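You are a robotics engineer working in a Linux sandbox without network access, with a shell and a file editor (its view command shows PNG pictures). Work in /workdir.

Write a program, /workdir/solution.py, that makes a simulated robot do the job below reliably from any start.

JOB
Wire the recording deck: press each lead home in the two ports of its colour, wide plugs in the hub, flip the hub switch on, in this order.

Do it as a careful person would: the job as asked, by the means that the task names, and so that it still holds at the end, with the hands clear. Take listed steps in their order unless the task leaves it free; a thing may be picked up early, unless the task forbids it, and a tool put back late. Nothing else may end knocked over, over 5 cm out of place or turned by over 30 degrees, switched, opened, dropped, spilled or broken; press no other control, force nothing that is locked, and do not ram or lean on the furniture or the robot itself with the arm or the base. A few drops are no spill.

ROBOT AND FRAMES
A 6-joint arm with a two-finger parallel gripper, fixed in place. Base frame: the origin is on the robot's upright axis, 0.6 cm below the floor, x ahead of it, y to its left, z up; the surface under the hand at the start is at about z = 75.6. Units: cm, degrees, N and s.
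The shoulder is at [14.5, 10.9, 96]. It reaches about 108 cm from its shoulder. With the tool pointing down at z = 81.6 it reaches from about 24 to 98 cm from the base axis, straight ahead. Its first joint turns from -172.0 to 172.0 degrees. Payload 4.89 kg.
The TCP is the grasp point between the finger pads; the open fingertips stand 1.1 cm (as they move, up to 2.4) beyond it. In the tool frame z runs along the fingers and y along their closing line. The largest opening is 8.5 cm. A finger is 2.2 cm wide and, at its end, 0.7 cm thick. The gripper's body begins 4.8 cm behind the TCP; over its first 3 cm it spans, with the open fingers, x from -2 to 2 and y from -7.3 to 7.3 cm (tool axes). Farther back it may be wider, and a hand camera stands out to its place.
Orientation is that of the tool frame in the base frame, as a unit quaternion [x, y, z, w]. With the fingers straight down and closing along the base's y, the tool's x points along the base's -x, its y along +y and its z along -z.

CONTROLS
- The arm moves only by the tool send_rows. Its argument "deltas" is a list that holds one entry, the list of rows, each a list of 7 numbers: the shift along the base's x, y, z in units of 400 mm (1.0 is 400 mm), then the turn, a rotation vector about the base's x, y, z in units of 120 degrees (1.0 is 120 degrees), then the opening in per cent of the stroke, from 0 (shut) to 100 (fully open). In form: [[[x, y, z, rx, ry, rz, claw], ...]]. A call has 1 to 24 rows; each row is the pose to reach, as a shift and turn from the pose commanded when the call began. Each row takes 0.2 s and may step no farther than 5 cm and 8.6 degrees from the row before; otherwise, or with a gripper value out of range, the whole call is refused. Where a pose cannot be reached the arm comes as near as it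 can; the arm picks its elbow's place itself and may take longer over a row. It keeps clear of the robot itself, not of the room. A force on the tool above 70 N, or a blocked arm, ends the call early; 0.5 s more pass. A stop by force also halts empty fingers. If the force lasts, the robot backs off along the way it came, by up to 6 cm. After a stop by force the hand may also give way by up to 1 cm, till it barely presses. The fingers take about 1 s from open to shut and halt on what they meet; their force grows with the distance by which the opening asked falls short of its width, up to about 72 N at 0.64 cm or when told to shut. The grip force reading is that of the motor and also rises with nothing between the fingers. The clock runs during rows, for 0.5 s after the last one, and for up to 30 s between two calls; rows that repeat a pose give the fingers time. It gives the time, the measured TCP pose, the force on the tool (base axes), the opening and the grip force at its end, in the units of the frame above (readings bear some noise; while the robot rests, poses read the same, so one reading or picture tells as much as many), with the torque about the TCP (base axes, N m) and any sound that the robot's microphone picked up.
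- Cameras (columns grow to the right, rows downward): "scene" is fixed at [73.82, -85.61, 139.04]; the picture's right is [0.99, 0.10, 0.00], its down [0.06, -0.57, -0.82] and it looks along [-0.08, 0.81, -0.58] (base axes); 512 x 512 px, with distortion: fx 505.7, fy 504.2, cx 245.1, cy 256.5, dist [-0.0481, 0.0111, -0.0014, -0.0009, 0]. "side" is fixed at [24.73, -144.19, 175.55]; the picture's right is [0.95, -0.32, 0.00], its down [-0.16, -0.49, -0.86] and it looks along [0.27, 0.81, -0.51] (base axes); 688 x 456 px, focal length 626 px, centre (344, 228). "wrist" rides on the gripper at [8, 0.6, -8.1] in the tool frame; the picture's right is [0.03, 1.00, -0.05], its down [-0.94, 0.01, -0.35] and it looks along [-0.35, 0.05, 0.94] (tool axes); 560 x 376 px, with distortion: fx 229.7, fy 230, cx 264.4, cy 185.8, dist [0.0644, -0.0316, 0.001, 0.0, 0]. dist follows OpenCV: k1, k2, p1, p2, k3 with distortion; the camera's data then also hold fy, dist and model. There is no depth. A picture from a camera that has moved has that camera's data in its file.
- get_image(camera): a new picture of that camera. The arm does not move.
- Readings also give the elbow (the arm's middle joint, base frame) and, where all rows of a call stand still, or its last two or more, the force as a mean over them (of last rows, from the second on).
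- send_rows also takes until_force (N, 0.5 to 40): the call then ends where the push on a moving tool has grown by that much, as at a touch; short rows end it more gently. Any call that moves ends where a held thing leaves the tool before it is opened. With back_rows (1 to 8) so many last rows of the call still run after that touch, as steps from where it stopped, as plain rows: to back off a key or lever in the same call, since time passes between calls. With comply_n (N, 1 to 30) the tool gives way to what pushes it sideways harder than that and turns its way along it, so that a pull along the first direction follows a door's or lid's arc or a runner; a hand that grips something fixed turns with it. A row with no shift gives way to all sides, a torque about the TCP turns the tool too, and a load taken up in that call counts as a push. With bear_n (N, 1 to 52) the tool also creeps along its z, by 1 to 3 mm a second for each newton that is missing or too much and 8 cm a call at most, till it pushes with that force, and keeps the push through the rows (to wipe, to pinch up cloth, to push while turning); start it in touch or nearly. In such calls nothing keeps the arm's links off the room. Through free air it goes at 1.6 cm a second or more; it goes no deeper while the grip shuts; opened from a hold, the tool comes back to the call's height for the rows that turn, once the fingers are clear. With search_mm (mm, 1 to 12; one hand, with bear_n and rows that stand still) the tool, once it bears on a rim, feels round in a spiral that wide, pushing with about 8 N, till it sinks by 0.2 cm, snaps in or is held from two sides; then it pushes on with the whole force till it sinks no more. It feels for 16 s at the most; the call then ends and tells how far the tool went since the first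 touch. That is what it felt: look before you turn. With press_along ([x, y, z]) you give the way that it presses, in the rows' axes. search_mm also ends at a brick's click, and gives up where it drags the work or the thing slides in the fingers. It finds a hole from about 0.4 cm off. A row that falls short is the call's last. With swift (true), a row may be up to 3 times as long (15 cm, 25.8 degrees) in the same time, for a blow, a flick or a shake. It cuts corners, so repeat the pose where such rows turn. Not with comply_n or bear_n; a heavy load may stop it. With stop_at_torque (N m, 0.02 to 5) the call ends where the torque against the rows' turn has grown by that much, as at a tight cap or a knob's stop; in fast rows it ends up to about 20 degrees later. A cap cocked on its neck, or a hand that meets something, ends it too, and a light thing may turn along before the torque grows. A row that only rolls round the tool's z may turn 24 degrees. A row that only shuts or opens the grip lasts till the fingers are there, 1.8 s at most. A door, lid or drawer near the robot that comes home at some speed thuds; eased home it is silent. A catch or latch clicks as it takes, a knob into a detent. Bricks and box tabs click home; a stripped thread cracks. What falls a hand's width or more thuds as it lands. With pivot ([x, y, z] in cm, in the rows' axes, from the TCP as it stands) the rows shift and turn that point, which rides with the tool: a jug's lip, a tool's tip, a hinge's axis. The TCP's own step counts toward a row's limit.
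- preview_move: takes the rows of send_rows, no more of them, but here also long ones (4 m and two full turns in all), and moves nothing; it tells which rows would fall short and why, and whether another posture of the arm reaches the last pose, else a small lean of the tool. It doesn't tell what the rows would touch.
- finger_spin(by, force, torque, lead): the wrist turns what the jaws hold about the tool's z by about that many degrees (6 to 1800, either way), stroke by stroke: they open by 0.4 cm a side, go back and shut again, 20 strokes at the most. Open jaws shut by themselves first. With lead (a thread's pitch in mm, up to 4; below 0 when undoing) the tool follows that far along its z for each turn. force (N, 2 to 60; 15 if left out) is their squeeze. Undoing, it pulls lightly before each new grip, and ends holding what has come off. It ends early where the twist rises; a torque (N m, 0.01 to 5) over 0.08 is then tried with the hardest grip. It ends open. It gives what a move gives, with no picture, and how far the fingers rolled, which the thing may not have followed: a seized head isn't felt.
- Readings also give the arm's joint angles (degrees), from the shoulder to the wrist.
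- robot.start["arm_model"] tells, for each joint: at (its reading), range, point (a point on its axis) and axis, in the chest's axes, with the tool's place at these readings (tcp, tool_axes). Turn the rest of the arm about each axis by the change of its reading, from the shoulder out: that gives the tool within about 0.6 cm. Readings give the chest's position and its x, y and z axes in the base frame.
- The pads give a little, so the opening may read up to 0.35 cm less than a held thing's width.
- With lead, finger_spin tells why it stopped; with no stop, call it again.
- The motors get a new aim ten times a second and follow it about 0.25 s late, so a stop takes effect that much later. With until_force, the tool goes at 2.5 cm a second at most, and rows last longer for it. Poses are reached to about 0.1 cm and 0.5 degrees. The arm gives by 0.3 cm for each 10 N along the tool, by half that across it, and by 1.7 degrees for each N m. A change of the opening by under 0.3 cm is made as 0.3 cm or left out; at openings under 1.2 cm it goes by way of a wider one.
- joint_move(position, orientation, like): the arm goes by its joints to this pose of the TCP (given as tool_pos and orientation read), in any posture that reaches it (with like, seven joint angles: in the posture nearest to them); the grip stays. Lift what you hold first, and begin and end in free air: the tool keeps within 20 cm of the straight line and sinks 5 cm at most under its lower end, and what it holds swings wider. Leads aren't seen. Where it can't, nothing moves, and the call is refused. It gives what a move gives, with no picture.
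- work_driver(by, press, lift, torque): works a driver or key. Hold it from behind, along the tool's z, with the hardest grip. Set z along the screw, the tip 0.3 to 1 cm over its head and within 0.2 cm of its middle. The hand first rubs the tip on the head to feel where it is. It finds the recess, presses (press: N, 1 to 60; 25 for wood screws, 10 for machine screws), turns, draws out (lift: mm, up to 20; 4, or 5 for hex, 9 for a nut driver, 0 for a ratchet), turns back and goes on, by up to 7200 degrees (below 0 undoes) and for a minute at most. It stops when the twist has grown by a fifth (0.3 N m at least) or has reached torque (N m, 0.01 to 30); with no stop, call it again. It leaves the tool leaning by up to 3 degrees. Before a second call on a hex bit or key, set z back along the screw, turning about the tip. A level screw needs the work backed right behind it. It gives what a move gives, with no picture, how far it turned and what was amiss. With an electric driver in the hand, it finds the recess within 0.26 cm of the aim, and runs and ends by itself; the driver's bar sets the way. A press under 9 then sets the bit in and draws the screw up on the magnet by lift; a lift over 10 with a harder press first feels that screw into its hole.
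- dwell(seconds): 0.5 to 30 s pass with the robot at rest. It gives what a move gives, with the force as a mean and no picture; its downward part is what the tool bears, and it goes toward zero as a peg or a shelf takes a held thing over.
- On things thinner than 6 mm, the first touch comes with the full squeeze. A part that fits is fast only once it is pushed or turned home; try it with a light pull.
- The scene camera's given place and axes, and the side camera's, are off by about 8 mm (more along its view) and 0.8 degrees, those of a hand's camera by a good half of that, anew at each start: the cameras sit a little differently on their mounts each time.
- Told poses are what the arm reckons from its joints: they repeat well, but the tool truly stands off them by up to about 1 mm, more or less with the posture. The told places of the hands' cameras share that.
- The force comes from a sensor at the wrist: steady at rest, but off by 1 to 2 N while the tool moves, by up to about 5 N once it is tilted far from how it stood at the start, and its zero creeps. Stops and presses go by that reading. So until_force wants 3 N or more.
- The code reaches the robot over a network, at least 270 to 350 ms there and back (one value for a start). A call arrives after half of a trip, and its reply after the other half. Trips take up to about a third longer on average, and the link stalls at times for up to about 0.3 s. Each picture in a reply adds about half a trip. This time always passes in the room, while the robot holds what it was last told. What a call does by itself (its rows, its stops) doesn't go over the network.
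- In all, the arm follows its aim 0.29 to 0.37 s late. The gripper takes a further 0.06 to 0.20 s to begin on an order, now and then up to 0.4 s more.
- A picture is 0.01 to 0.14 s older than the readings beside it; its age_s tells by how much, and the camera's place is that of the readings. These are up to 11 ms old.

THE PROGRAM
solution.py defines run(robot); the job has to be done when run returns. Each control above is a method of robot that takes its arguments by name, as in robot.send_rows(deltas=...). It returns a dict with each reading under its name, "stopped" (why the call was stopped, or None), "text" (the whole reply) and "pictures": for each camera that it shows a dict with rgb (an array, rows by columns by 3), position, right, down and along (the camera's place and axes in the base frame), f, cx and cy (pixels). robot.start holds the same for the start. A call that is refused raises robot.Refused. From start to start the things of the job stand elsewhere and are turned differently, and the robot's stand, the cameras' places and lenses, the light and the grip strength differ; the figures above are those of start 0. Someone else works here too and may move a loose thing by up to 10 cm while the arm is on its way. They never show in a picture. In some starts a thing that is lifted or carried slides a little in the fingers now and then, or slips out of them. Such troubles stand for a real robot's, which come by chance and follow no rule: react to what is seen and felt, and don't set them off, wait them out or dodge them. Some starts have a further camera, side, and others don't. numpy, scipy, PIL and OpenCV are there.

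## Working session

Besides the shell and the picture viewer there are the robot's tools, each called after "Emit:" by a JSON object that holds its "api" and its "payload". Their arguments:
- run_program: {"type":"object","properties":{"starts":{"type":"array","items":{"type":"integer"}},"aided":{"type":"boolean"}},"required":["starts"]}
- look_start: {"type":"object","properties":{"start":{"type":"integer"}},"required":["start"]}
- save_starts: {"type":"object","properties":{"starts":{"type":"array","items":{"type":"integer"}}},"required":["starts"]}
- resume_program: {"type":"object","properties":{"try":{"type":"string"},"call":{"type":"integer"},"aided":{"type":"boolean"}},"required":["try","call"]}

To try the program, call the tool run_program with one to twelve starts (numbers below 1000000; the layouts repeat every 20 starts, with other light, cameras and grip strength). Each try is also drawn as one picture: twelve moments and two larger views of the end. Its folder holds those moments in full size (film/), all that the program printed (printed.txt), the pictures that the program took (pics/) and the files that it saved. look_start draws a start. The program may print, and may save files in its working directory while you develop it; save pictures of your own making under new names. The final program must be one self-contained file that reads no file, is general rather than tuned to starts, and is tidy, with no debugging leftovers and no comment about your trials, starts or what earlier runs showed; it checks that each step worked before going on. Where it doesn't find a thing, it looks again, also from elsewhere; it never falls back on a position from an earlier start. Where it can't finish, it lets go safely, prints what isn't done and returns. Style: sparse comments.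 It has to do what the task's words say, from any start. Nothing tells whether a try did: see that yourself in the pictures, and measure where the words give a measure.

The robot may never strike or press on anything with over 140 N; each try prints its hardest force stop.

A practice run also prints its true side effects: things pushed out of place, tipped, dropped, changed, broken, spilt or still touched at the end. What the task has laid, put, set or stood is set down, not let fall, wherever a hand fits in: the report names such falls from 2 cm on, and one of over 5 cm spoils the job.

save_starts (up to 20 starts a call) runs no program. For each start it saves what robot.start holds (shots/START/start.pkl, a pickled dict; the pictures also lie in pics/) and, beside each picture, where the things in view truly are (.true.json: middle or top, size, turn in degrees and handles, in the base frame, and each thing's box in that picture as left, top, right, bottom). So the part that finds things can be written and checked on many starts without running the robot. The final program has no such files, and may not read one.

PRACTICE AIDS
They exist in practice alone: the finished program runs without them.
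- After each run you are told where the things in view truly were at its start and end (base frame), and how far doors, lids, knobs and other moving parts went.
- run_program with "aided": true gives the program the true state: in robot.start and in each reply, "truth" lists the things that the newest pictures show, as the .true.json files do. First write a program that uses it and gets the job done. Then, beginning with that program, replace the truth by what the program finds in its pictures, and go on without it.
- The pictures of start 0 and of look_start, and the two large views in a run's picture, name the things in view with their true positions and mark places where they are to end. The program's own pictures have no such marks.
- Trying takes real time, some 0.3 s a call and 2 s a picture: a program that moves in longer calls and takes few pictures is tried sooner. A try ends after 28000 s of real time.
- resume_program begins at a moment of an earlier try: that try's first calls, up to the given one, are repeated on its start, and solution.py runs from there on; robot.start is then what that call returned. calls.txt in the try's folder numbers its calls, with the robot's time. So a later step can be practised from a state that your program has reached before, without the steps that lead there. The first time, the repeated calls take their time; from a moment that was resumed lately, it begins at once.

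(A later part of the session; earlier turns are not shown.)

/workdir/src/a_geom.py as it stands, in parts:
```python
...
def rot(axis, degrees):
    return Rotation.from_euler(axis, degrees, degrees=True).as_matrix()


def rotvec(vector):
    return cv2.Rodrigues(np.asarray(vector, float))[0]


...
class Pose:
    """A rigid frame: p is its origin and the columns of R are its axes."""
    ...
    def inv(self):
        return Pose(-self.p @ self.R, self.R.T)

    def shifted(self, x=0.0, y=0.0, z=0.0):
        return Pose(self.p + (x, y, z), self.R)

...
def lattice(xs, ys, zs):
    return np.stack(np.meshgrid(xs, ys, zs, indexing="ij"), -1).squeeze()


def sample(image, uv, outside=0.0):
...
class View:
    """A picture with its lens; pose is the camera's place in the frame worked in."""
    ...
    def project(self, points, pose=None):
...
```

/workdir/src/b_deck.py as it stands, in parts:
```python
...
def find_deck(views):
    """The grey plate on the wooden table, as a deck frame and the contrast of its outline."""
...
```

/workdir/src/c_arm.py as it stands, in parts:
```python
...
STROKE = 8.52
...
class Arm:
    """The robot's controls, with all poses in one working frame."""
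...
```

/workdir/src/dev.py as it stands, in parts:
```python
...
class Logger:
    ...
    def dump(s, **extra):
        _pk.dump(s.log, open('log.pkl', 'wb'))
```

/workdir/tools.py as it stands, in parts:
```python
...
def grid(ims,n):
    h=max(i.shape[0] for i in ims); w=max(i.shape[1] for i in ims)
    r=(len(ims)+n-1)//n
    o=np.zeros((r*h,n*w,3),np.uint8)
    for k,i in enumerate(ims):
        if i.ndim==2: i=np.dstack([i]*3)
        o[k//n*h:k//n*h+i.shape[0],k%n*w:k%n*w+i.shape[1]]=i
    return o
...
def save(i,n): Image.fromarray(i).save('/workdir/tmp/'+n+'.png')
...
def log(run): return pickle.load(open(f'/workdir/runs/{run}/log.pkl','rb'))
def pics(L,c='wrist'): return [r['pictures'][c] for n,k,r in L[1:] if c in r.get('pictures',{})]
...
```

View /workdir/tmp/a.png

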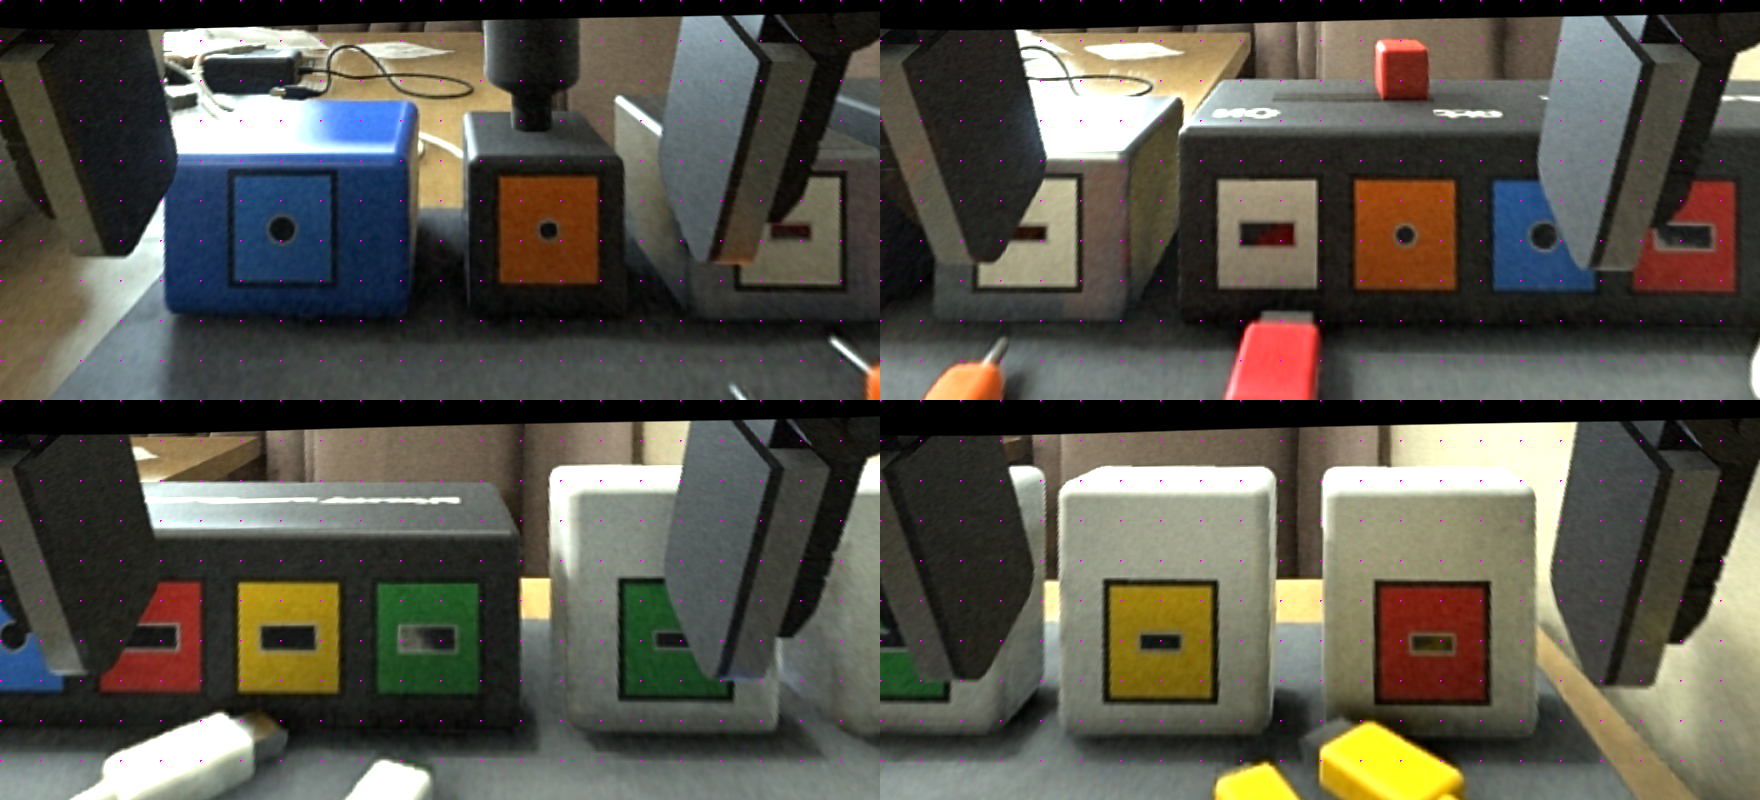

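```bash
cd /workdir && cat > src/d_ports.py <<'E'


LABEL_SIZE = (2.6, 2.8)
PORT_Z = 2.2
PORT_COUNT = 12
PAD_HALF = 1.1
PAD_THICK = 0.72


def tip_reach(gap):
    """How far the fingertips stand beyond the TCP at this opening."""
    return np.interp(gap, (0, 1.2, 2.6, 4.0, 6.0, STROKE), (2.43, 2.42, 2.35, 2.22, 1.87, 1.1))


def finger_boxes(gap):
    """The fingers as boxes (low corner, high corner) in the tool frame."""
    tip, half = tip_reach(gap), gap / 2
    one = np.array([[(-PAD_HALF, half, tip - 3.8), (PAD_HALF, half + PAD_THICK, tip)],
                    [(-0.8, half + 0.5, tip - 4.0), (0.8, half + 1.45, tip - 1.3)],
                    [(-1.95, half + 0.2, tip - 9.0), (1.95, half + 1.9, tip - 3.8)],
                    [(-1.4, half + 1.0, tip - 9.0), (1.4, half + 4.2, tip - 4.4)]])
    return np.concatenate([one, one * (1, -1, 1)])


def mask_fingers(view, tool, gap):
    clear = np.ones(view.rgb.shape[:2], np.uint8)
    for low, high in finger_boxes(gap):
        corners = view.project(tool(lattice(*zip(low, high)).reshape(-1, 3)))
        cv2.fillConvexPoly(clear, cv2.convexHull(np.round(corners).astype(np.int32)), 0)
    view.clear = clear.astype(np.float32)


def seen(view, points, margin=0):
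    clear = view.clear
    if margin:
        clear = cv2.erode(clear, np.ones((2 * margin + 1,) * 2, np.uint8))
    return sample(clear, view.project(points)) > 0.99


def label_response(view, face):
    """How much each place of the face (1 mm cells, y by z) looks like the middle of a label."""
    uv = view.project(face)
    image = np.log(sample(view.rgb, uv) + 12)
    hy, hz = (int(round(5 * s)) for s in LABEL_SIZE)
    upright, level = cv2.blur(image, (2 * hz - 7, 1)), cv2.blur(image, (1, 2 * hy - 7))

    def ring(out):
        return np.array([np.roll(upright, s * (hy + out), 0) for s in (1, -1)]
                        + [np.roll(level, s * (hz + out), 1) for s in (1, -1)])

    inner = ring(-4)
    fill = inner.mean(0)
    drop = (fill - ring(1)).max(-1)
    uneven = np.abs(inner - fill).max(-1).mean(0)
    response = np.clip(0.5 * drop.min(0) + 0.5 * np.minimum(drop, 0.6).mean(0) - uneven, 0, 0.5)
    return np.where(cv2.blur(sample(view.clear, uv), (2 * hz, 2 * hy)) > 0.97, response, np.nan)


def find_labels(views):
    """Places of the port labels, from the plane on which all the views agree."""
    ys, zs = np.arange(-38, 38, 0.1), np.arange(-2.0, 6.6, 0.1)
    face = lattice(0, ys, zs)

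    def trial(x, yaw):
        plane = Pose((x, 0, 0), rot("z", yaw))
        maps = np.array([label_response(v, plane(face)) for v in views])
        spread = np.array([cv2.GaussianBlur(np.nan_to_num(m), (0, 0), 1.5) for m in maps])
        mean = spread.sum(0) / np.maximum(np.isfinite(maps).sum(0), 2)
        row = np.argmax((mean ** 2).sum(0))
        line = mean[:, max(row - 2, 0):row + 3].max(1)
        peaks = np.flatnonzero((line == ndimage.maximum_filter1d(line, 55)) & (line > 0))
        peaks = np.sort(peaks[np.argsort(-line[peaks])[:PORT_COUNT]])
        return line[peaks].sum(), x, yaw, plane(face[peaks, row]), line[peaks]

    best = max((trial(x, 0) for x in np.arange(-5, 5.1, 1.0)), key=lambda t: t[0])
    for step in (1.0, 0.5, 0.25):
        best = max((trial(best[1] + step * i, best[2] + 1.5 * step * j)
                    for i in (-1, 0, 1) for j in (-1, 0, 1)), key=lambda t: t[0])
    return best[3], best[4]


def label_pixel(view, port):
    """The pixel of a label's middle, from the mirror symmetry of its edges; None if unclear."""
    sight = port - view.pose.p
    rim = port + lattice(0, (-1.7, 0, 1.7), (-1.8, 0, 1.8))
    if sight[0] < 0.5 * np.linalg.norm(sight) or not seen(view, rim, 6).all():
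        return None
    middle, out, along = port.copy(), np.arange(-0.7, 0.701, 0.02), np.linspace(-0.9, 0.9, 19)
    for reach in (18, 6, 3):
        for axis, half in ((1, LABEL_SIZE[0] / 2), (2, LABEL_SIZE[1] / 2)):
            slopes = []
            for side in (1, -1):
                points = np.zeros((len(out), len(along), 3))
                points[..., axis], points[..., 3 - axis] = side * (half + out[:, None]), along
                profile = sample(view.rgb, view.project(middle + points)).mean(1)
                slopes.append(ndimage.gaussian_filter1d(profile, 1.5, axis=0, order=1))
            window = np.exp(-0.5 * (out[:, None] / 0.16) ** 4)
            shifts = np.arange(-reach, reach + 1)
            one = np.array([np.roll(slopes[0], -s, 0) * window for s in shifts])
            two = np.array([np.roll(slopes[1], s, 0) * window for s in shifts])
            one, two = np.minimum(one, 0), np.minimum(two, 0)
            match = (one * two).sum((1, 2))
            likeness = match / np.sqrt((one ** 2).sum((1, 2)) * (two ** 2).sum((1, 2)) + 1e-9)
            k = int(np.clip(np.argmax(match), 1, len(shifts) - 2))
            a, b, c = match[k - 1:k + 2]
            middle[axis] += 0.02 * (shifts[k] + np.clip(0.5 * (a - c) / min(a - 2 * b + c, -1e-9), -1, 1))
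            if reach == 3 and likeness[k] < 0.85:
                return None
    return view.project(middle)


def adjust(views, ports, fix):
    """Fits the ports and the error of the camera's mount to all sightings of the labels."""
    told = [v.pose * fix.inv() for v in views]
    sights = [[(k, label_pixel(v, port)) for k, port in enumerate(ports)] for v in views]
    sights = [[(k, uv) for k, uv in found if uv is not None] for found in sights]
    which = [np.array([k for k, _ in found], int) for found in sights]
    pixels = [np.array([uv for _, uv in found]).reshape(-1, 2) for found in sights]
    count = len(ports)

    def unpack(x):
        row = Pose((x[6], 0, x[7]), rotvec((x[8], 0, x[9])))
        places = row(lattice(0, x[10:10 + count], PORT_Z))
        return Pose(x[:3], rotvec(x[3:6])), row, places, x[10 + count:].reshape(-1, 3)

    def misses(x):
        mount, _, places, wobble = unpack(x)
        return np.concatenate([(v.project(places[k], (t * mount).shifted(*w)) - uv).ravel()
                               for v, t, k, uv, w in zip(views, told, which, pixels, wobble)])

    def residuals(x):
        return np.concatenate([misses(x) / 0.15, x[:3] / 0.5, x[3:6] / 0.012, [x[8] / 0.003],
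                               x[10 + count:] / 0.02])

    slope, x0 = np.polyfit(ports[:, 1], ports[:, 0], 1)
    start = np.r_[fix.p, Rotation.from_matrix(fix.R).as_rotvec(), x0, ports[:, 2].mean() - PORT_Z,
                  0, -slope, ports[:, 1], np.zeros(3 * len(views))]
    x = least_squares(residuals, start, loss="soft_l1", x_scale="jac", max_nfev=40).x
    fix, row, places, _ = unpack(x)
    for view, pose in zip(views, told):
        view.pose = row.inv() * pose * fix
    sightings = np.bincount(np.concatenate(which), minlength=count)
    return row, row.inv()(places), fix, sightings, np.median(np.abs(misses(x))), unpack(x)[3]
E
cat > t2.py <<'E'
from tools import *
import time
np.set_printoptions(precision=2,suppress=True,linewidth=200)
exec(''.join(open(f'src/{n}.py').read() for n in 'a_geom b_deck c_arm d_ports'.split()))
class Rb: pass
def cal(s,verbose=True):
    L=log(f'003_start{s}'); rb=Rb(); rb.start=L[0][2]; a=Arm(rb)
    F,c=find_deck([View(rb.start['pictures'][c]) for c in ('scene','wrist')])
    V=[View(p) for p in pics(L)]
    for v in V:
        v.pose=F.inv()*v.told; mask_fingers(v,v.pose*a.told_mount.inv(),8.5)
    t=time.time()
    ports,sc=find_labels(V[:3]); 
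    if verbose: print(s,ports[:,1],ports[0],ports[-1],sc,time.time()-t)
    fix=Pose()
    for n in (3,14,14,14):
        for v in V: v.pose=F.inv()*v.told*fix
        row,ports,fix,cnt,res,wob=adjust(V[:n],ports,fix); F=F*row
        if verbose: print('  ',F.p,round(F.yaw,2),F.R[2,1]*1000,fix.p,Rotation.from_matrix(fix.R).as_rotvec(degrees=True),cnt,round(res,3),round(time.time()-t,1))
    if verbose: print('  ',ports[:,1]-ports[3:9,1].mean(),ports[3:9,1].mean(),(a.told_mount*fix).p,np.abs(wob).max(0))
    for v in V: v.pose=F.inv()*v.told*fix
    tz=[F.inv()(r['tool_pos'])[2] for n,k,r in L if 'until_force' in k]; 
    if verbose: print('   touch',np.array(tz))
    return L,V,F,ports,a.told_mount*fix
if __name__=='__main__':
    for s in (0,3,9,11,12): cal(s)
E
python3 t2.py
```

```text
0 [-27.9 -21.3 -15.3  -9.3  -5.9  -2.5   0.9   4.2   7.6  20.1  24.3  36.8] [ -1.43 -27.9    3.8 ] [-1.01 36.8   3.8 ] [0.15 0.34 0.37 0.37 0.33 0.36 0.34 0.33 0.33 0.05 0.02 0.05] 4.3127219676971436
   [ 85.56 -16.79  77.93] -13.16 1.0982904360715529 [ 0.  0. -0.] [-0.01 -0.19  0.02] [0 2 1 3 2 2 2 2 2 3 0 2] 0.071 4.5
   [ 85.88 -16.86  77.54] -13.26 -0.19965697982307357 [ 0.43 -0.51  0.68] [-0.98 -0.22 -0.01] [0 3 2 6 3 3 4 3 5 5 0 3] 0.068 6.2
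   [ 86.68 -17.05  76.74] -13.21 -2.7328314014451944 [0.17 0.   1.75] [-0.16 -0.29 -0.1 ] [0 3 3 8 4 3 4 3 4 6 0 3] 0.061 7.7
   [ 86.94 -17.11  77.03] -13.09 0.2134491896886483 [-0.1   0.35  1.65] [-0.27 -0.1  -0.09] [1 4 3 8 5 4 5 5 7 6 0 3] 0.053 9.0
   [-16.99 -20.48 -14.49  -8.5   -5.1   -1.7    1.7    5.1    8.5   20.99  57.42  37.34] -0.8655173817465704 [ 7.    0.57 -6.72] [0.02 0.03 0.03]
   touch [2.19 2.13]
3 [-29.79 -25.59 -18.99 -13.1   -7.1   -3.7   -0.3    3.1    6.5    9.9   31.29  36.89] [ -1.03 -29.79   1.2 ] [ 0.72 36.89  1.2 ] [0.02 0.05 0.32 0.3  0.34 0.33 0.32 0.28 0.32 0.27 0.01 0.  ] 4.03013801574707
   [49.85 60.55 75.25] 45.2 0.4622882537950995 [-0.  0.  0.] [ 0.    0.23 -0.15] [2 2 2 3 3 3 3 3 3 3 0 0] 0.035 4.3
   [49.94 60.64 75.53] 45.3 0.6684973552212375 [-0.09  0.29 -0.14] [ 0.02  0.28 -0.18] [4 6 4 8 8 8 8 9 8 9 0 0] 0.041 5.3
   [49.94 60.64 75.53] 45.3 0.6974648762184991 [-0.09  0.29 -0.14] [ 0.02  0.28 -0.18] [4 6 4 8 8 8 8 9 8 9 0 0] 0.04 5.9
   [49.94 60.64 75.53] 45.3 0.7062921735215186 [-0.09  0.29 -0.14] [ 0.02  0.28 -0.18] [4 6 4 8 8 8 8 9 8 9 0 0] 0.04 6.5
   [  -27.11   -23.37   -16.67   -10.67    -4.67    -1.27     2.14     5.53     8.94    12.34 -1299.91   428.85] -2.2713905252818227 [ 8.01  0.32 -8.47] [0.02 0.03 0.02]
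   touch [2.23 2.16 2.11]
9 [-29.  -24.8 -18.2 -12.2  -6.3  -2.9   0.5   3.9   7.2  10.7  23.2  36.9] [ -2.38 -29.     1.5 ] [-1.52 36.9   1.5 ] [0.02 0.13 0.26 0.28 0.27 0.25 0.27 0.25 0.22 0.24 0.03 0.  ] 3.971683979034424
   [84.11 -4.85 75.54] -9.7 -0.9753002459248867 [ 0. -0. -0.] [-0.    0.   -0.56] [1 2 3 3 3 3 3 3 3 3 2 0] 0.037 4.2
   [84.7  -4.95 75.69] -9.51 0.44623398594915514 [-0.04  0.39  0.34] [-0.24  0.12 -0.62] [2 6 6 9 8 7 8 8 8 8 6 2] 0.037 5.9
   [84.72 -4.95 75.74] -9.5 0.6356978460405713 [-0.06  0.43  0.31] [-0.25  0.15 -0.62] [2 6 6 9 8 7 8 8 8 8 6 5] 0.041 6.7
   [84.72 -4.95 75.74] -9.5 0.6502464445714133 [-0.06  0.43  0.31] [-0.25  0.15 -0.62] [2 6 6 9 8 7 8 8 8 8 6 5] 0.041 7.5
   [-27.29 -23.37 -16.66 -10.67  -4.67  -1.27   2.14   5.53   8.94  12.34  24.84  -6.69] -1.5819753131147867 [ 7.34  0.25 -7.9 ] [0.03 0.03 0.02]
   touch [2.19 2.14]
11 [-30.  -23.3 -17.3 -11.3  -8.   -4.6  -1.2   2.2   5.6  18.1  29.1  36.8] [  0.86 -30.     2.6 ] [ 1.73 36.8   2.6 ] [0.08 0.29 0.28 0.31 0.3  0.3  0.28 0.3  0.29 0.03 0.   0.03] 3.886533737182617
   [86.32 21.26 76.72] 14.57 -0.11550202862592407 [ 0. -0.  0.] [-0.02 -0.31 -0.3 ] [1 3 2 2 3 2 1 2 2 3 0 1] 0.041 4.1
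   [85.71 21.1  77.34] 14.64 0.8176908288322194 [ 0.45 -0.22 -0.86] [-0.32 -0.2  -0.29] [ 4  7  4  7 10  6  4  6  6  5  0  1] 0.03 5.5
   [85.71 21.1  77.35] 14.65 0.8671161017414367 [ 0.46 -0.21 -0.87] [-0.32 -0.2  -0.3 ] [ 4  7  4  8 10  6  4  6  7  5  0  1] 0.028 6.3
   [85.71 21.1  77.35] 14.65 0.8703938068378689 [ 0.46 -0.21 -0.87] [-0.32 -0.2  -0.3 ] [ 4  7  4  8 10  6  4  6  7  5  0  1] 0.029 7.2
   [  -27.2    -20.5    -14.51    -8.5     -5.1     -1.7      1.69     5.1      8.5     20.98 -2006.86    39.73] -2.4106339198591162 [ 8.87  0.49 -8.56] [0.01 0.02 0.02]
   touch [2.21 2.14]
12 [-36.79 -27.09 -20.5  -14.6   -8.6   -5.2   -1.8    1.6    5.1    8.5   21.3   36.79] [ -0.47 -36.79   1.7 ] [ 0.97 36.79  1.7 ] [0.01 0.06 0.18 0.21 0.21 0.18 0.21 0.2  0.19 0.19 0.04 0.02] 4.1718738079071045
   [50.2  59.14 75.84] 48.72 1.0082186955683488 [-0.  0. -0.] [-0.01 -0.18 -0.85] [0 2 3 3 3 3 3 3 3 3 2 0] 0.03 4.4
   [50.37 59.34 75.7 ] 48.73 -0.038617716097579524 [ 0.15 -0.04  0.33] [-0.25 -0.25 -0.88] [ 0  6  6  8 10  8  8  8  9 10  5  0] 0.025 5.4
   [50.37 59.34 75.7 ] 48.73 -0.0995914493322294 [ 0.15 -0.04  0.33] [-0.25 -0.25 -0.88] [ 0  6  6  8 10  8  8  8  9 10  5  0] 0.026 6.2
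   [50.37 59.34 75.7 ] 48.73 -0.10307093616861984 [ 0.15 -0.04  0.33] [-0.25 -0.25 -0.88] [ 0  6  6  8 10  8  8  8  9 10  5  0] 0.026 7.1
   [ 596.69  -23.36  -16.67  -10.67   -4.67   -1.27    2.13    5.53    8.94   12.34   24.84 4611.57] -3.7686384429510054 [ 8.08  0.34 -7.46] [0.01 0.02 0.03]
   touch [2.62 2.56]
```

```bash
cd /workdir && python3 - <<'E'
s=open('src/d_ports.py').read()
s=s.replace("PORT_Z = 2.2","PORT_Z = 2.4")
s=s.replace("(2.43, 2.42, 2.35, 2.22, 1.87, 1.1)","(2.42, 2.41, 2.34, 2.21, 1.87, 1.1)")
s=s.replace("drop = (fill - ring(1)).max(-1)","drop = np.abs(fill - ring(1)).max(-1)")
s=s.replace("            one, two = np.minimum(one, 0), np.minimum(two, 0)\n","")
s=s.replace("(out[:, None] / 0.16) ** 4","((out[:, None] - 0.05) / 0.22) ** 4")
a=s.index("def find_labels"); b=s.index("def label_pixel")
s=s[:a]+'''def labels_on(views, plane):
    """The most label-like places in one level row on this plane, and their strengths."""
    face = plane(lattice(0, np.arange(-36, 36, 0.1), np.arange(-2.0, 6.8, 0.1)))
    maps = np.array([label_response(v, face) for v in views])
    spread = np.array([cv2.GaussianBlur(np.nan_to_num(m), (0, 0), 1.5) for m in maps])
    mean = spread.sum(0) / np.maximum(np.isfinite(maps).sum(0), 2)
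    row = np.argmax((mean ** 2).sum(0))
    line = mean[:, max(row - 2, 0):row + 3].max(1)
    line[:20] = line[-20:] = 0
    peaks = np.flatnonzero((line == ndimage.maximum_filter1d(line, 55)) & (line > 0.03))
    peaks = np.sort(peaks[np.argsort(-line[peaks])[:PORT_COUNT]])
    return face[peaks, row], line[peaks]


def find_labels(views):
    """The clearest labels, from the plane on which all the views agree."""
    def trial(x, yaw):
        places, strengths = labels_on(views, Pose((x, 0, 0), rot("z", yaw)))
        return strengths.sum(), x, yaw, places[strengths > 0.4 * strengths.max(initial=0)]

    best = max((trial(x, 0) for x in np.arange(-5, 5.1, 1.0)), key=lambda t: t[0])
    for step in (0.8, 0.4):
        best = max((trial(best[1] + step * i, best[2] + 1.5 * step * j)
                    for i in (-1, 0, 1) for j in (-1, 0, 1)), key=lambda t: t[0])
    return best[3]


'''+s[b:]
s=s.replace("""    return np.where(cv2.blur(sample(view.clear, uv), (2 * hz, 2 * hy)) > 0.97, response, np.nan)""","""    sight = face - view.pose.p
    facing = sight[..., 0] > 0.45 * np.linalg.norm(sight, axis=-1)
    clear = cv2.blur(sample(view.clear, uv), (2 * hz, 2 * hy)) > 0.97
    return np.where(clear & facing, response, np.nan)""")
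s=s.replace("""                               x[10 + count:] / 0.02])""","""                               x[10:10 + count] - ports[:, 1], x[10 + count:] / 0.02])""")
open('src/d_ports.py','w').write(s)
s=open('t2.py').read()
s=s.replace("ports,sc=find_labels(V[:3]); ","ports=find_labels(V[:3]); ").replace("ports[-1],sc,","ports[-1],")
s=s.replace("for n in (3,14,14,14):","for it,n in enumerate((3,14,14,14,14)):").replace("        row,ports,fix,cnt","        if it==3:\n            ports,sc=labels_on(V[3:14],Pose())\n            if verbose: print('  ',sc)\n        row,ports,fix,cnt")
s=s.replace("if verbose: print('  ',F.p","if verbose and it>1: print('  ',F.p")
open('t2.py','w').write(s)
E
python3 t2.py
```

```text
0 [-28.  -21.3 -15.3  -9.3  -5.9  -2.5   0.9   4.2   7.6  13.5  20.   26.4] [ -1.4 -28.    3.9] [-1.4 26.4  3.9] 2.7689757347106934
   [ 86.94 -17.11  76.77] -13.07 0.06983794687224018 [-0.1   0.31  1.7 ] [-0.26 -0.12 -0.07] [0 3 3 8 5 4 5 5 7 5 5 3] 0.041 5.6
   [0.22 0.38 0.37 0.4  0.37 0.38 0.33 0.36 0.34 0.35 0.37 0.38]
   [ 86.94 -17.11  76.77] -13.06 0.09458798968639984 [-0.1   0.31  1.7 ] [-0.26 -0.12 -0.08] [0 3 3 8 5 4 5 5 7 5 5 3] 0.043 6.8
   [ 86.94 -17.11  76.77] -13.06 0.09664622799646633 [-0.1   0.31  1.7 ] [-0.26 -0.12 -0.08] [0 3 3 8 5 4 5 5 7 5 5 3] 0.043 7.6
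   [-27.12 -20.47 -14.49  -8.5   -5.1   -1.7    1.7    5.1    8.49  14.49  20.99  27.48] -0.8760883623455479 [ 7.02  0.58 -6.66] [0.03 0.04 0.02]
   touch [2.45 2.39]
3 [-25.89 -19.2  -13.2   -7.2   -3.7   -0.3    3.1    6.5   10.    16.    22.5   29.09] [ -0.54 -25.89   1.  ] [ 0.61 29.09  1.  ] 2.7930080890655518
   [49.94 60.65 75.34] 45.35 0.7625561174004135 [-0.11  0.31 -0.14] [ 0.02  0.33 -0.18] [0 4 8 8 8 8 9 8 9 8 7 5] 0.038 4.7
   [0.21 0.38 0.34 0.38 0.36 0.35 0.33 0.34 0.3  0.26 0.32 0.31]
   [49.94 60.65 75.34] 45.35 0.7677913545517593 [-0.11  0.31 -0.15] [ 0.02  0.33 -0.18] [0 4 8 8 8 8 9 8 9 8 7 5] 0.038 6.1
   [49.94 60.65 75.34] 45.35 0.7685015663515815 [-0.11  0.31 -0.14] [ 0.02  0.33 -0.18] [0 4 8 8 8 8 9 8 9 8 7 5] 0.038 6.9
   [-27.17 -20.5  -14.5   -8.5   -5.1   -1.7    1.7    5.1    8.5   14.5   20.99  27.5 ] 1.5731805167775235 [ 7.99  0.3  -8.48] [0.03 0.02 0.02]
   touch [2.42 2.35 2.3 ]
9 [-24.8 -18.2 -12.2  -6.3  -2.9   0.5   3.9   7.3  10.7  16.6  23.1  29.7] [ -2.26 -24.8    1.5 ] [-1.69 29.7   1.5 ] 2.7422993183135986
   [84.7  -4.95 75.5 ] -9.5 0.5008178719189049 [-0.05  0.4   0.34] [-0.23  0.14 -0.61] [1 6 9 8 7 8 8 8 8 7 6 3] 0.029 6.0
   [0.24 0.37 0.37 0.35 0.35 0.37 0.31 0.36 0.34 0.3  0.32 0.37]
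   [84.7  -4.95 75.5 ] -9.5 0.569949070564304 [-0.05  0.4   0.34] [-0.23  0.14 -0.61] [1 6 9 8 7 8 8 8 8 7 6 3] 0.029 7.1
   [84.7  -4.95 75.5 ] -9.5 0.5734333433355556 [-0.05  0.4   0.34] [-0.23  0.14 -0.61] [1 6 9 8 7 8 8 8 8 7 6 3] 0.029 7.8
   [-27.2  -20.49 -14.5   -8.5   -5.1   -1.7    1.7    5.1    8.5   14.5   21.    27.5 ] 2.2623843087555144 [ 7.36  0.26 -7.86] [0.02 0.04 0.02]
   touch [2.43 2.38]
11 [-30.2 -23.5 -17.5 -11.4  -8.   -4.6  -1.2   2.2   5.7  11.7  18.2  24.7] [  1.08 -30.2    2.5 ] [ 1.66 24.7   2.5 ] 2.6714558601379395
   [85.7  21.1  77.13] 14.63 0.852506444693717 [ 0.46 -0.24 -0.86] [-0.32 -0.2  -0.29] [ 0  3  4  8 10  6  4  6  7  7  4  5] 0.029 4.7
   [0.25 0.36 0.34 0.36 0.36 0.36 0.33 0.35 0.32 0.3  0.38 0.33]
   [85.7  21.1  77.12] 14.64 0.8828829684021454 [ 0.46 -0.24 -0.86] [-0.32 -0.19 -0.29] [ 0  3  3  9 10  6  4  6  7  7  4  5] 0.029 5.8
   [85.7  21.1  77.13] 14.63 0.862303223437478 [ 0.46 -0.24 -0.86] [-0.32 -0.2  -0.29] [ 0  3  4  8 10  6  4  6  7  7  4  5] 0.029 6.5
   [-27.19 -20.51 -14.5   -8.5   -5.1   -1.7    1.69   5.1    8.5   14.49  20.99  27.48] -2.4058226593301586 [ 8.89  0.5  -8.54] [0.01 0.03 0.01]
   touch [2.44 2.37]
12 [-27.1 -20.5 -14.5  -8.5  -5.1  -1.8   1.6   5.    8.4  14.4  20.9  27.4] [ -0.28 -27.1    1.8 ] [ 0.29 27.4   1.8 ] 2.61376690864563
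   [50.37 59.34 75.52] 48.72 -0.13176486059728792 [ 0.15 -0.02  0.31] [-0.26 -0.26 -0.88] [ 0  6  8 10  8  8  8  9 10  7  5  5] 0.027 4.5
   [0.22 0.37 0.36 0.36 0.36 0.38 0.34 0.35 0.35 0.33 0.36 0.34]
   [50.37 59.34 75.52] 48.72 -0.13367204560418358 [ 0.15 -0.02  0.31] [-0.26 -0.26 -0.88] [ 0  6  8 10  8  8  8  9 10  7  5  5] 0.027 5.6
   [50.37 59.34 75.52] 48.72 -0.13250846757627757 [ 0.15 -0.02  0.31] [-0.26 -0.26 -0.88] [ 0  6  8 10  8  8  8  9 10  7  5  5] 0.027 6.3
   [-27.16 -20.5  -14.5   -8.5   -5.1   -1.7    1.7    5.1    8.5   14.51  21.01  27.52] 0.059586951757346775 [ 8.07  0.34 -7.48] [0.01 0.02 0.02]
   touch [2.79 2.73]
```

```bash
cd /workdir && ls . src runs && cat > t3.py <<'E'
from t2 import *
ims=[]
for s in (0,3,11,12):
    L,V,F,ports,M=cal(s,False)
    pickle.dump((F.p,F.R,ports,M.p,M.R,[(v.pose.p,v.pose.R) for v in V]),open(f'tmp/cal{s}.pkl','wb'))
    for k in (0,6,7,8,9,10):
        v=V[k]; G=ports[0]+lattice(0,np.arange(-2.5,2.5,.02),np.arange(2.5,-2.5,-.02)).transpose(1,0,2)
        uv=v.project(G); im=u8(sample(v.rgb,uv)*2.5); im[sample(v.clear,uv)<.5,0]=255; ims.append(im)
save(grid(ims,6),'a')
E
python3 t3.py
```

```text
.:
pics
runs
shots
solution.py
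src
start0
t1.py
t2.py
tmp
tools.py

runs:
002_start0
003_start0
003_start11
003_start12
003_start3
003_start9

src:
a_geom.py
b_deck.py
c_arm.py
d_ports.py
dev.py
x1.py
```

View /workdir/tmp/a.png

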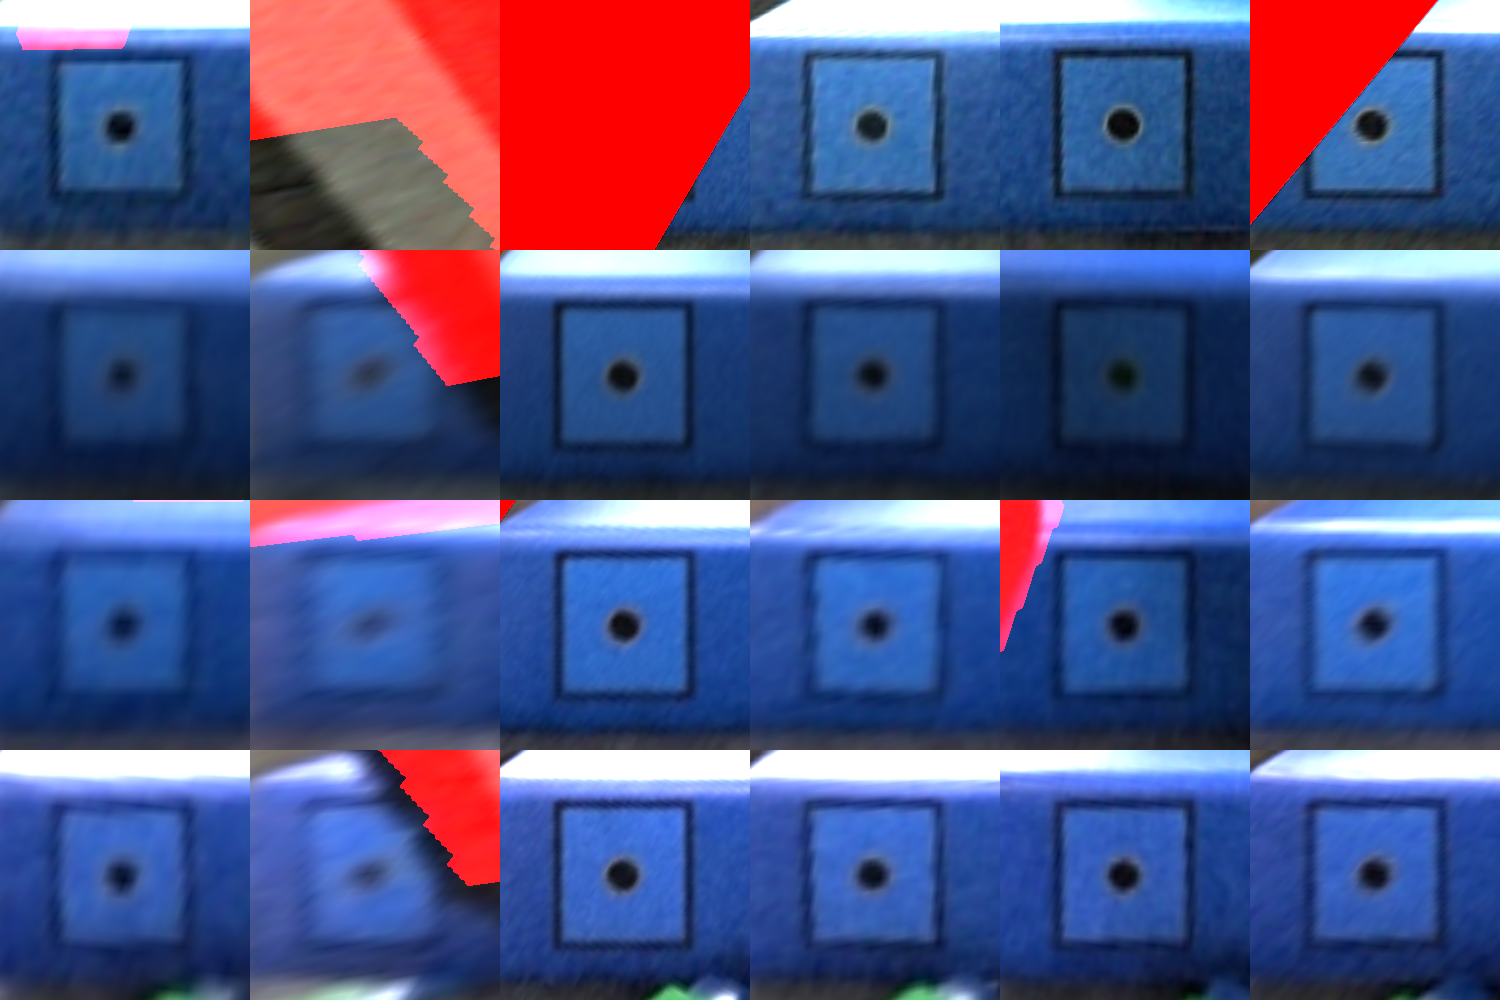

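```bash
cd /workdir && python3 - <<'E'
s=open('src/d_ports.py').read()
s=s.replace('''"""The pixel of a label's middle, from the mirror symmetry of its edges; None if unclear."""''','''"""Where a label's edges are mirror images: a list of (pixel, direction in which it holds)."""''')
s=s.replace("""not seen(view, rim, 6).all():
        return None""","""not seen(view, rim, 6).all():
        return []""")
s=s.replace("""            if reach == 3 and likeness[k] < 0.85:
                return None
    return view.project(middle)
""","""            clean[axis] = likeness[k] > 0.87
    if not clean[1]:
        return []
    if not clean[2]:
        middle[2] = port[2]
    pixel = view.project(middle)
    lines = [view.project(middle + 0.1 * np.eye(3)[3 - axis]) - pixel for axis in clean if clean[axis]]
    return [(*pixel, *np.array([-line[1], line[0]]) / np.linalg.norm(line)) for line in lines]
""")
s=s.replace("    for reach in (18, 6, 3):\n","    clean = {}\n    for reach in (18, 6, 3):\n")
a=s.index("    sights = [[(k, label"); b=s.index("    count = len(ports)")
s=s[:a]+"""    sights = [np.array([(k, *sight) for k, port in enumerate(ports) for sight in label_sights(v, port)])
              .reshape(-1, 5) for v in views]
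    which = [s[:, 0].astype(int) for s in sights]
"""+s[b:]
s=s.replace("label_pixel","label_sights")
s=s.replace("""        return np.concatenate([(v.project(places[k], (t * mount).shifted(*w)) - uv).ravel()
                               for v, t, k, uv, w in zip(views, told, which, pixels, wobble)])""","""        return np.concatenate([
            ((v.project(places[k], (t * mount).shifted(*w)) - s[:, 1:3]) * s[:, 3:]).sum(1)
            for v, t, k, s, w in zip(views, told, which, sights, wobble)])""")
open('src/d_ports.py','w').write(s)
s=open('t2.py').read()
s=s.replace("        for v in V: v.pose=F.inv()*v.told*fix\n","        for v in V: v.pose=F.inv()*v.told*fix; mask_fingers(v,v.pose*(a.told_mount*fix).inv(),8.5)\n")
s+='''
def load(s):
    Fp,FR,ports,Mp,MR,P=pickle.load(open(f'tmp/cal{s}.pkl','rb'))
    L=log(f'003_start{s}'); V=[View(p) for p in pics(L)]
    for v,p in zip(V,P): v.pose=Pose(*p); mask_fingers(v,v.pose*Pose(Mp,MR).inv(),8.5)
    return L,V,Pose(Fp,FR),ports,Pose(Mp,MR)
'''
open('t2.py','w').write(s)
E
cat > t3.py <<'E'
from t2 import *
for s in (0,3,9,11,12):
    L,V,F,ports,M=cal(s,False); print(s,F.p,ports[:,1]-ports[3:9,1].mean(),M.p)
    sh=Pose((0,ports[3:9,1].mean(),0)); F=F*sh; ports=sh.inv()(ports)
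    pickle.dump((F.p,F.R,ports,M.p,M.R,[((sh.inv()*v.pose).p,v.pose.R) for v in V]),open(f'tmp/cal{s}.pkl','wb'))
E
python3 t3.py
cat > t4.py <<'E'
from t2 import *
L,V,F,ports,M=load(0)
fix=(F.inv()*V[0].told).inv()*V[0].pose
L2=pickle.load(open('runs/002_start0/log.pkl','rb'))
W=[View(r['pictures']['wrist']) for r in L2 if 'wrist' in r['pictures']]
for v in W: v.pose=F.inv()*v.told*fix
T={t['name']:t for t in L[0][2]['truth'] if 'plug' in t['name']}
ims=[]
def tp(n): t=T[n]; return F.inv()*Pose(t['centre'],rot('z',t['yaw']+90))
for P,vs in ((tp('wide green plug'),(W[8],V[16])),(tp('narrow green plug'),(W[8],V[16])),(tp('round orange plug'),(W[7],V[16])),(F.inv()*Pose((84.7,-3.1,77.35),rot('z',-8)),(W[6],V[14]))):
  for v in vs:
    G=lattice(np.arange(3.2,-3.2,-.0125),np.arange(1.5,-1.5,-.0125),0)
    im=u8(sample(v.rgb,v.project(P(G)))*1.6); 
    for d in (0,1): im[16+d::40,::40]=(255,0,255); im[16+d::40,1::40]=(255,0,255)
    ims.append(im); print(P.inv()(v.pose.p))
save(grid(ims,8),'a')
ims=[]
for v,y,z in ((V[16],-20,4.4),(V[15],0,5),(V[14],24,0)):
    G=lattice(np.arange(-3,10,.04),np.arange(y-13,y+13,.04),z)
    im=u8(sample(v.rgb,v.project(G))*1.6); im[::25,::25]=im[1::25,::25]=im[::25,1::25]=(255,0,255); ims.append(im); print(v.pose.p)
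for v,y,x in ((W[0],-22,0),(W[1],-7,0),(W[3],22,0),(V[0],-20,2.5),(V[1],-2,3.5)):
    G=lattice(x,np.arange(y-13,y+13,.04),np.arange(12,-1,-.04)).transpose(1,0,2)
    im=u8(sample(v.rgb,v.project(G))*1.6); im[::25,::25]=im[1::25,::25]=im[::25,1::25]=(255,0,255); ims.append(im); print(v.pose.p)
save(grid(ims,3),'b')
E
python3 t4.py
```

```text
0 [ 86.95 -17.11  76.76] [-27.18 -20.49 -14.48  -8.5   -5.1   -1.7    1.7    5.1    8.49  14.49  20.99  27.48] [ 7.02  0.55 -6.65]
3 [49.94 60.65 75.34] [-27.21 -20.51 -14.51  -8.5   -5.1   -1.7    1.7    5.1    8.5   14.5   21.    27.49] [ 7.99  0.3  -8.48]
9 [84.7  -4.95 75.51] [-27.21 -20.5  -14.5   -8.5   -5.1   -1.7    1.7    5.1    8.5   14.5   21.    27.49] [ 7.36  0.26 -7.87]
11 [85.71 21.1  77.15] [-27.2  -20.5  -14.51  -8.5   -5.1   -1.7    1.69   5.1    8.5   14.49  20.99  27.49] [ 8.88  0.49 -8.56]
12 [50.37 59.34 75.51] [-27.2  -20.5  -14.5   -8.5   -5.1   -1.7    1.7    5.1    8.5   14.51  21.01  27.51] [ 8.07  0.33 -7.47]
[-6.28 -0.12  8.94]
[-1.78  7.08 20.83]
[-9.58 -3.15  8.84]
[-5.72  4.41 20.73]
[-8.27  7.17  8.79]
[-4.7  -2.02 20.73]
[-8.29 -8.37  8.73]
[-4.31  7.81 20.66]
[-10.11 -18.55  21.27]
[-10.2    1.46  21.26]
[-10.35  21.44  21.25]
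[-14.84 -23.07   9.04]
[-14.95  -7.19   9.07]
[-15.19  24.83   8.99]
[-24.99 -14.64  20.47]
[-25.08   1.33  20.53]
```

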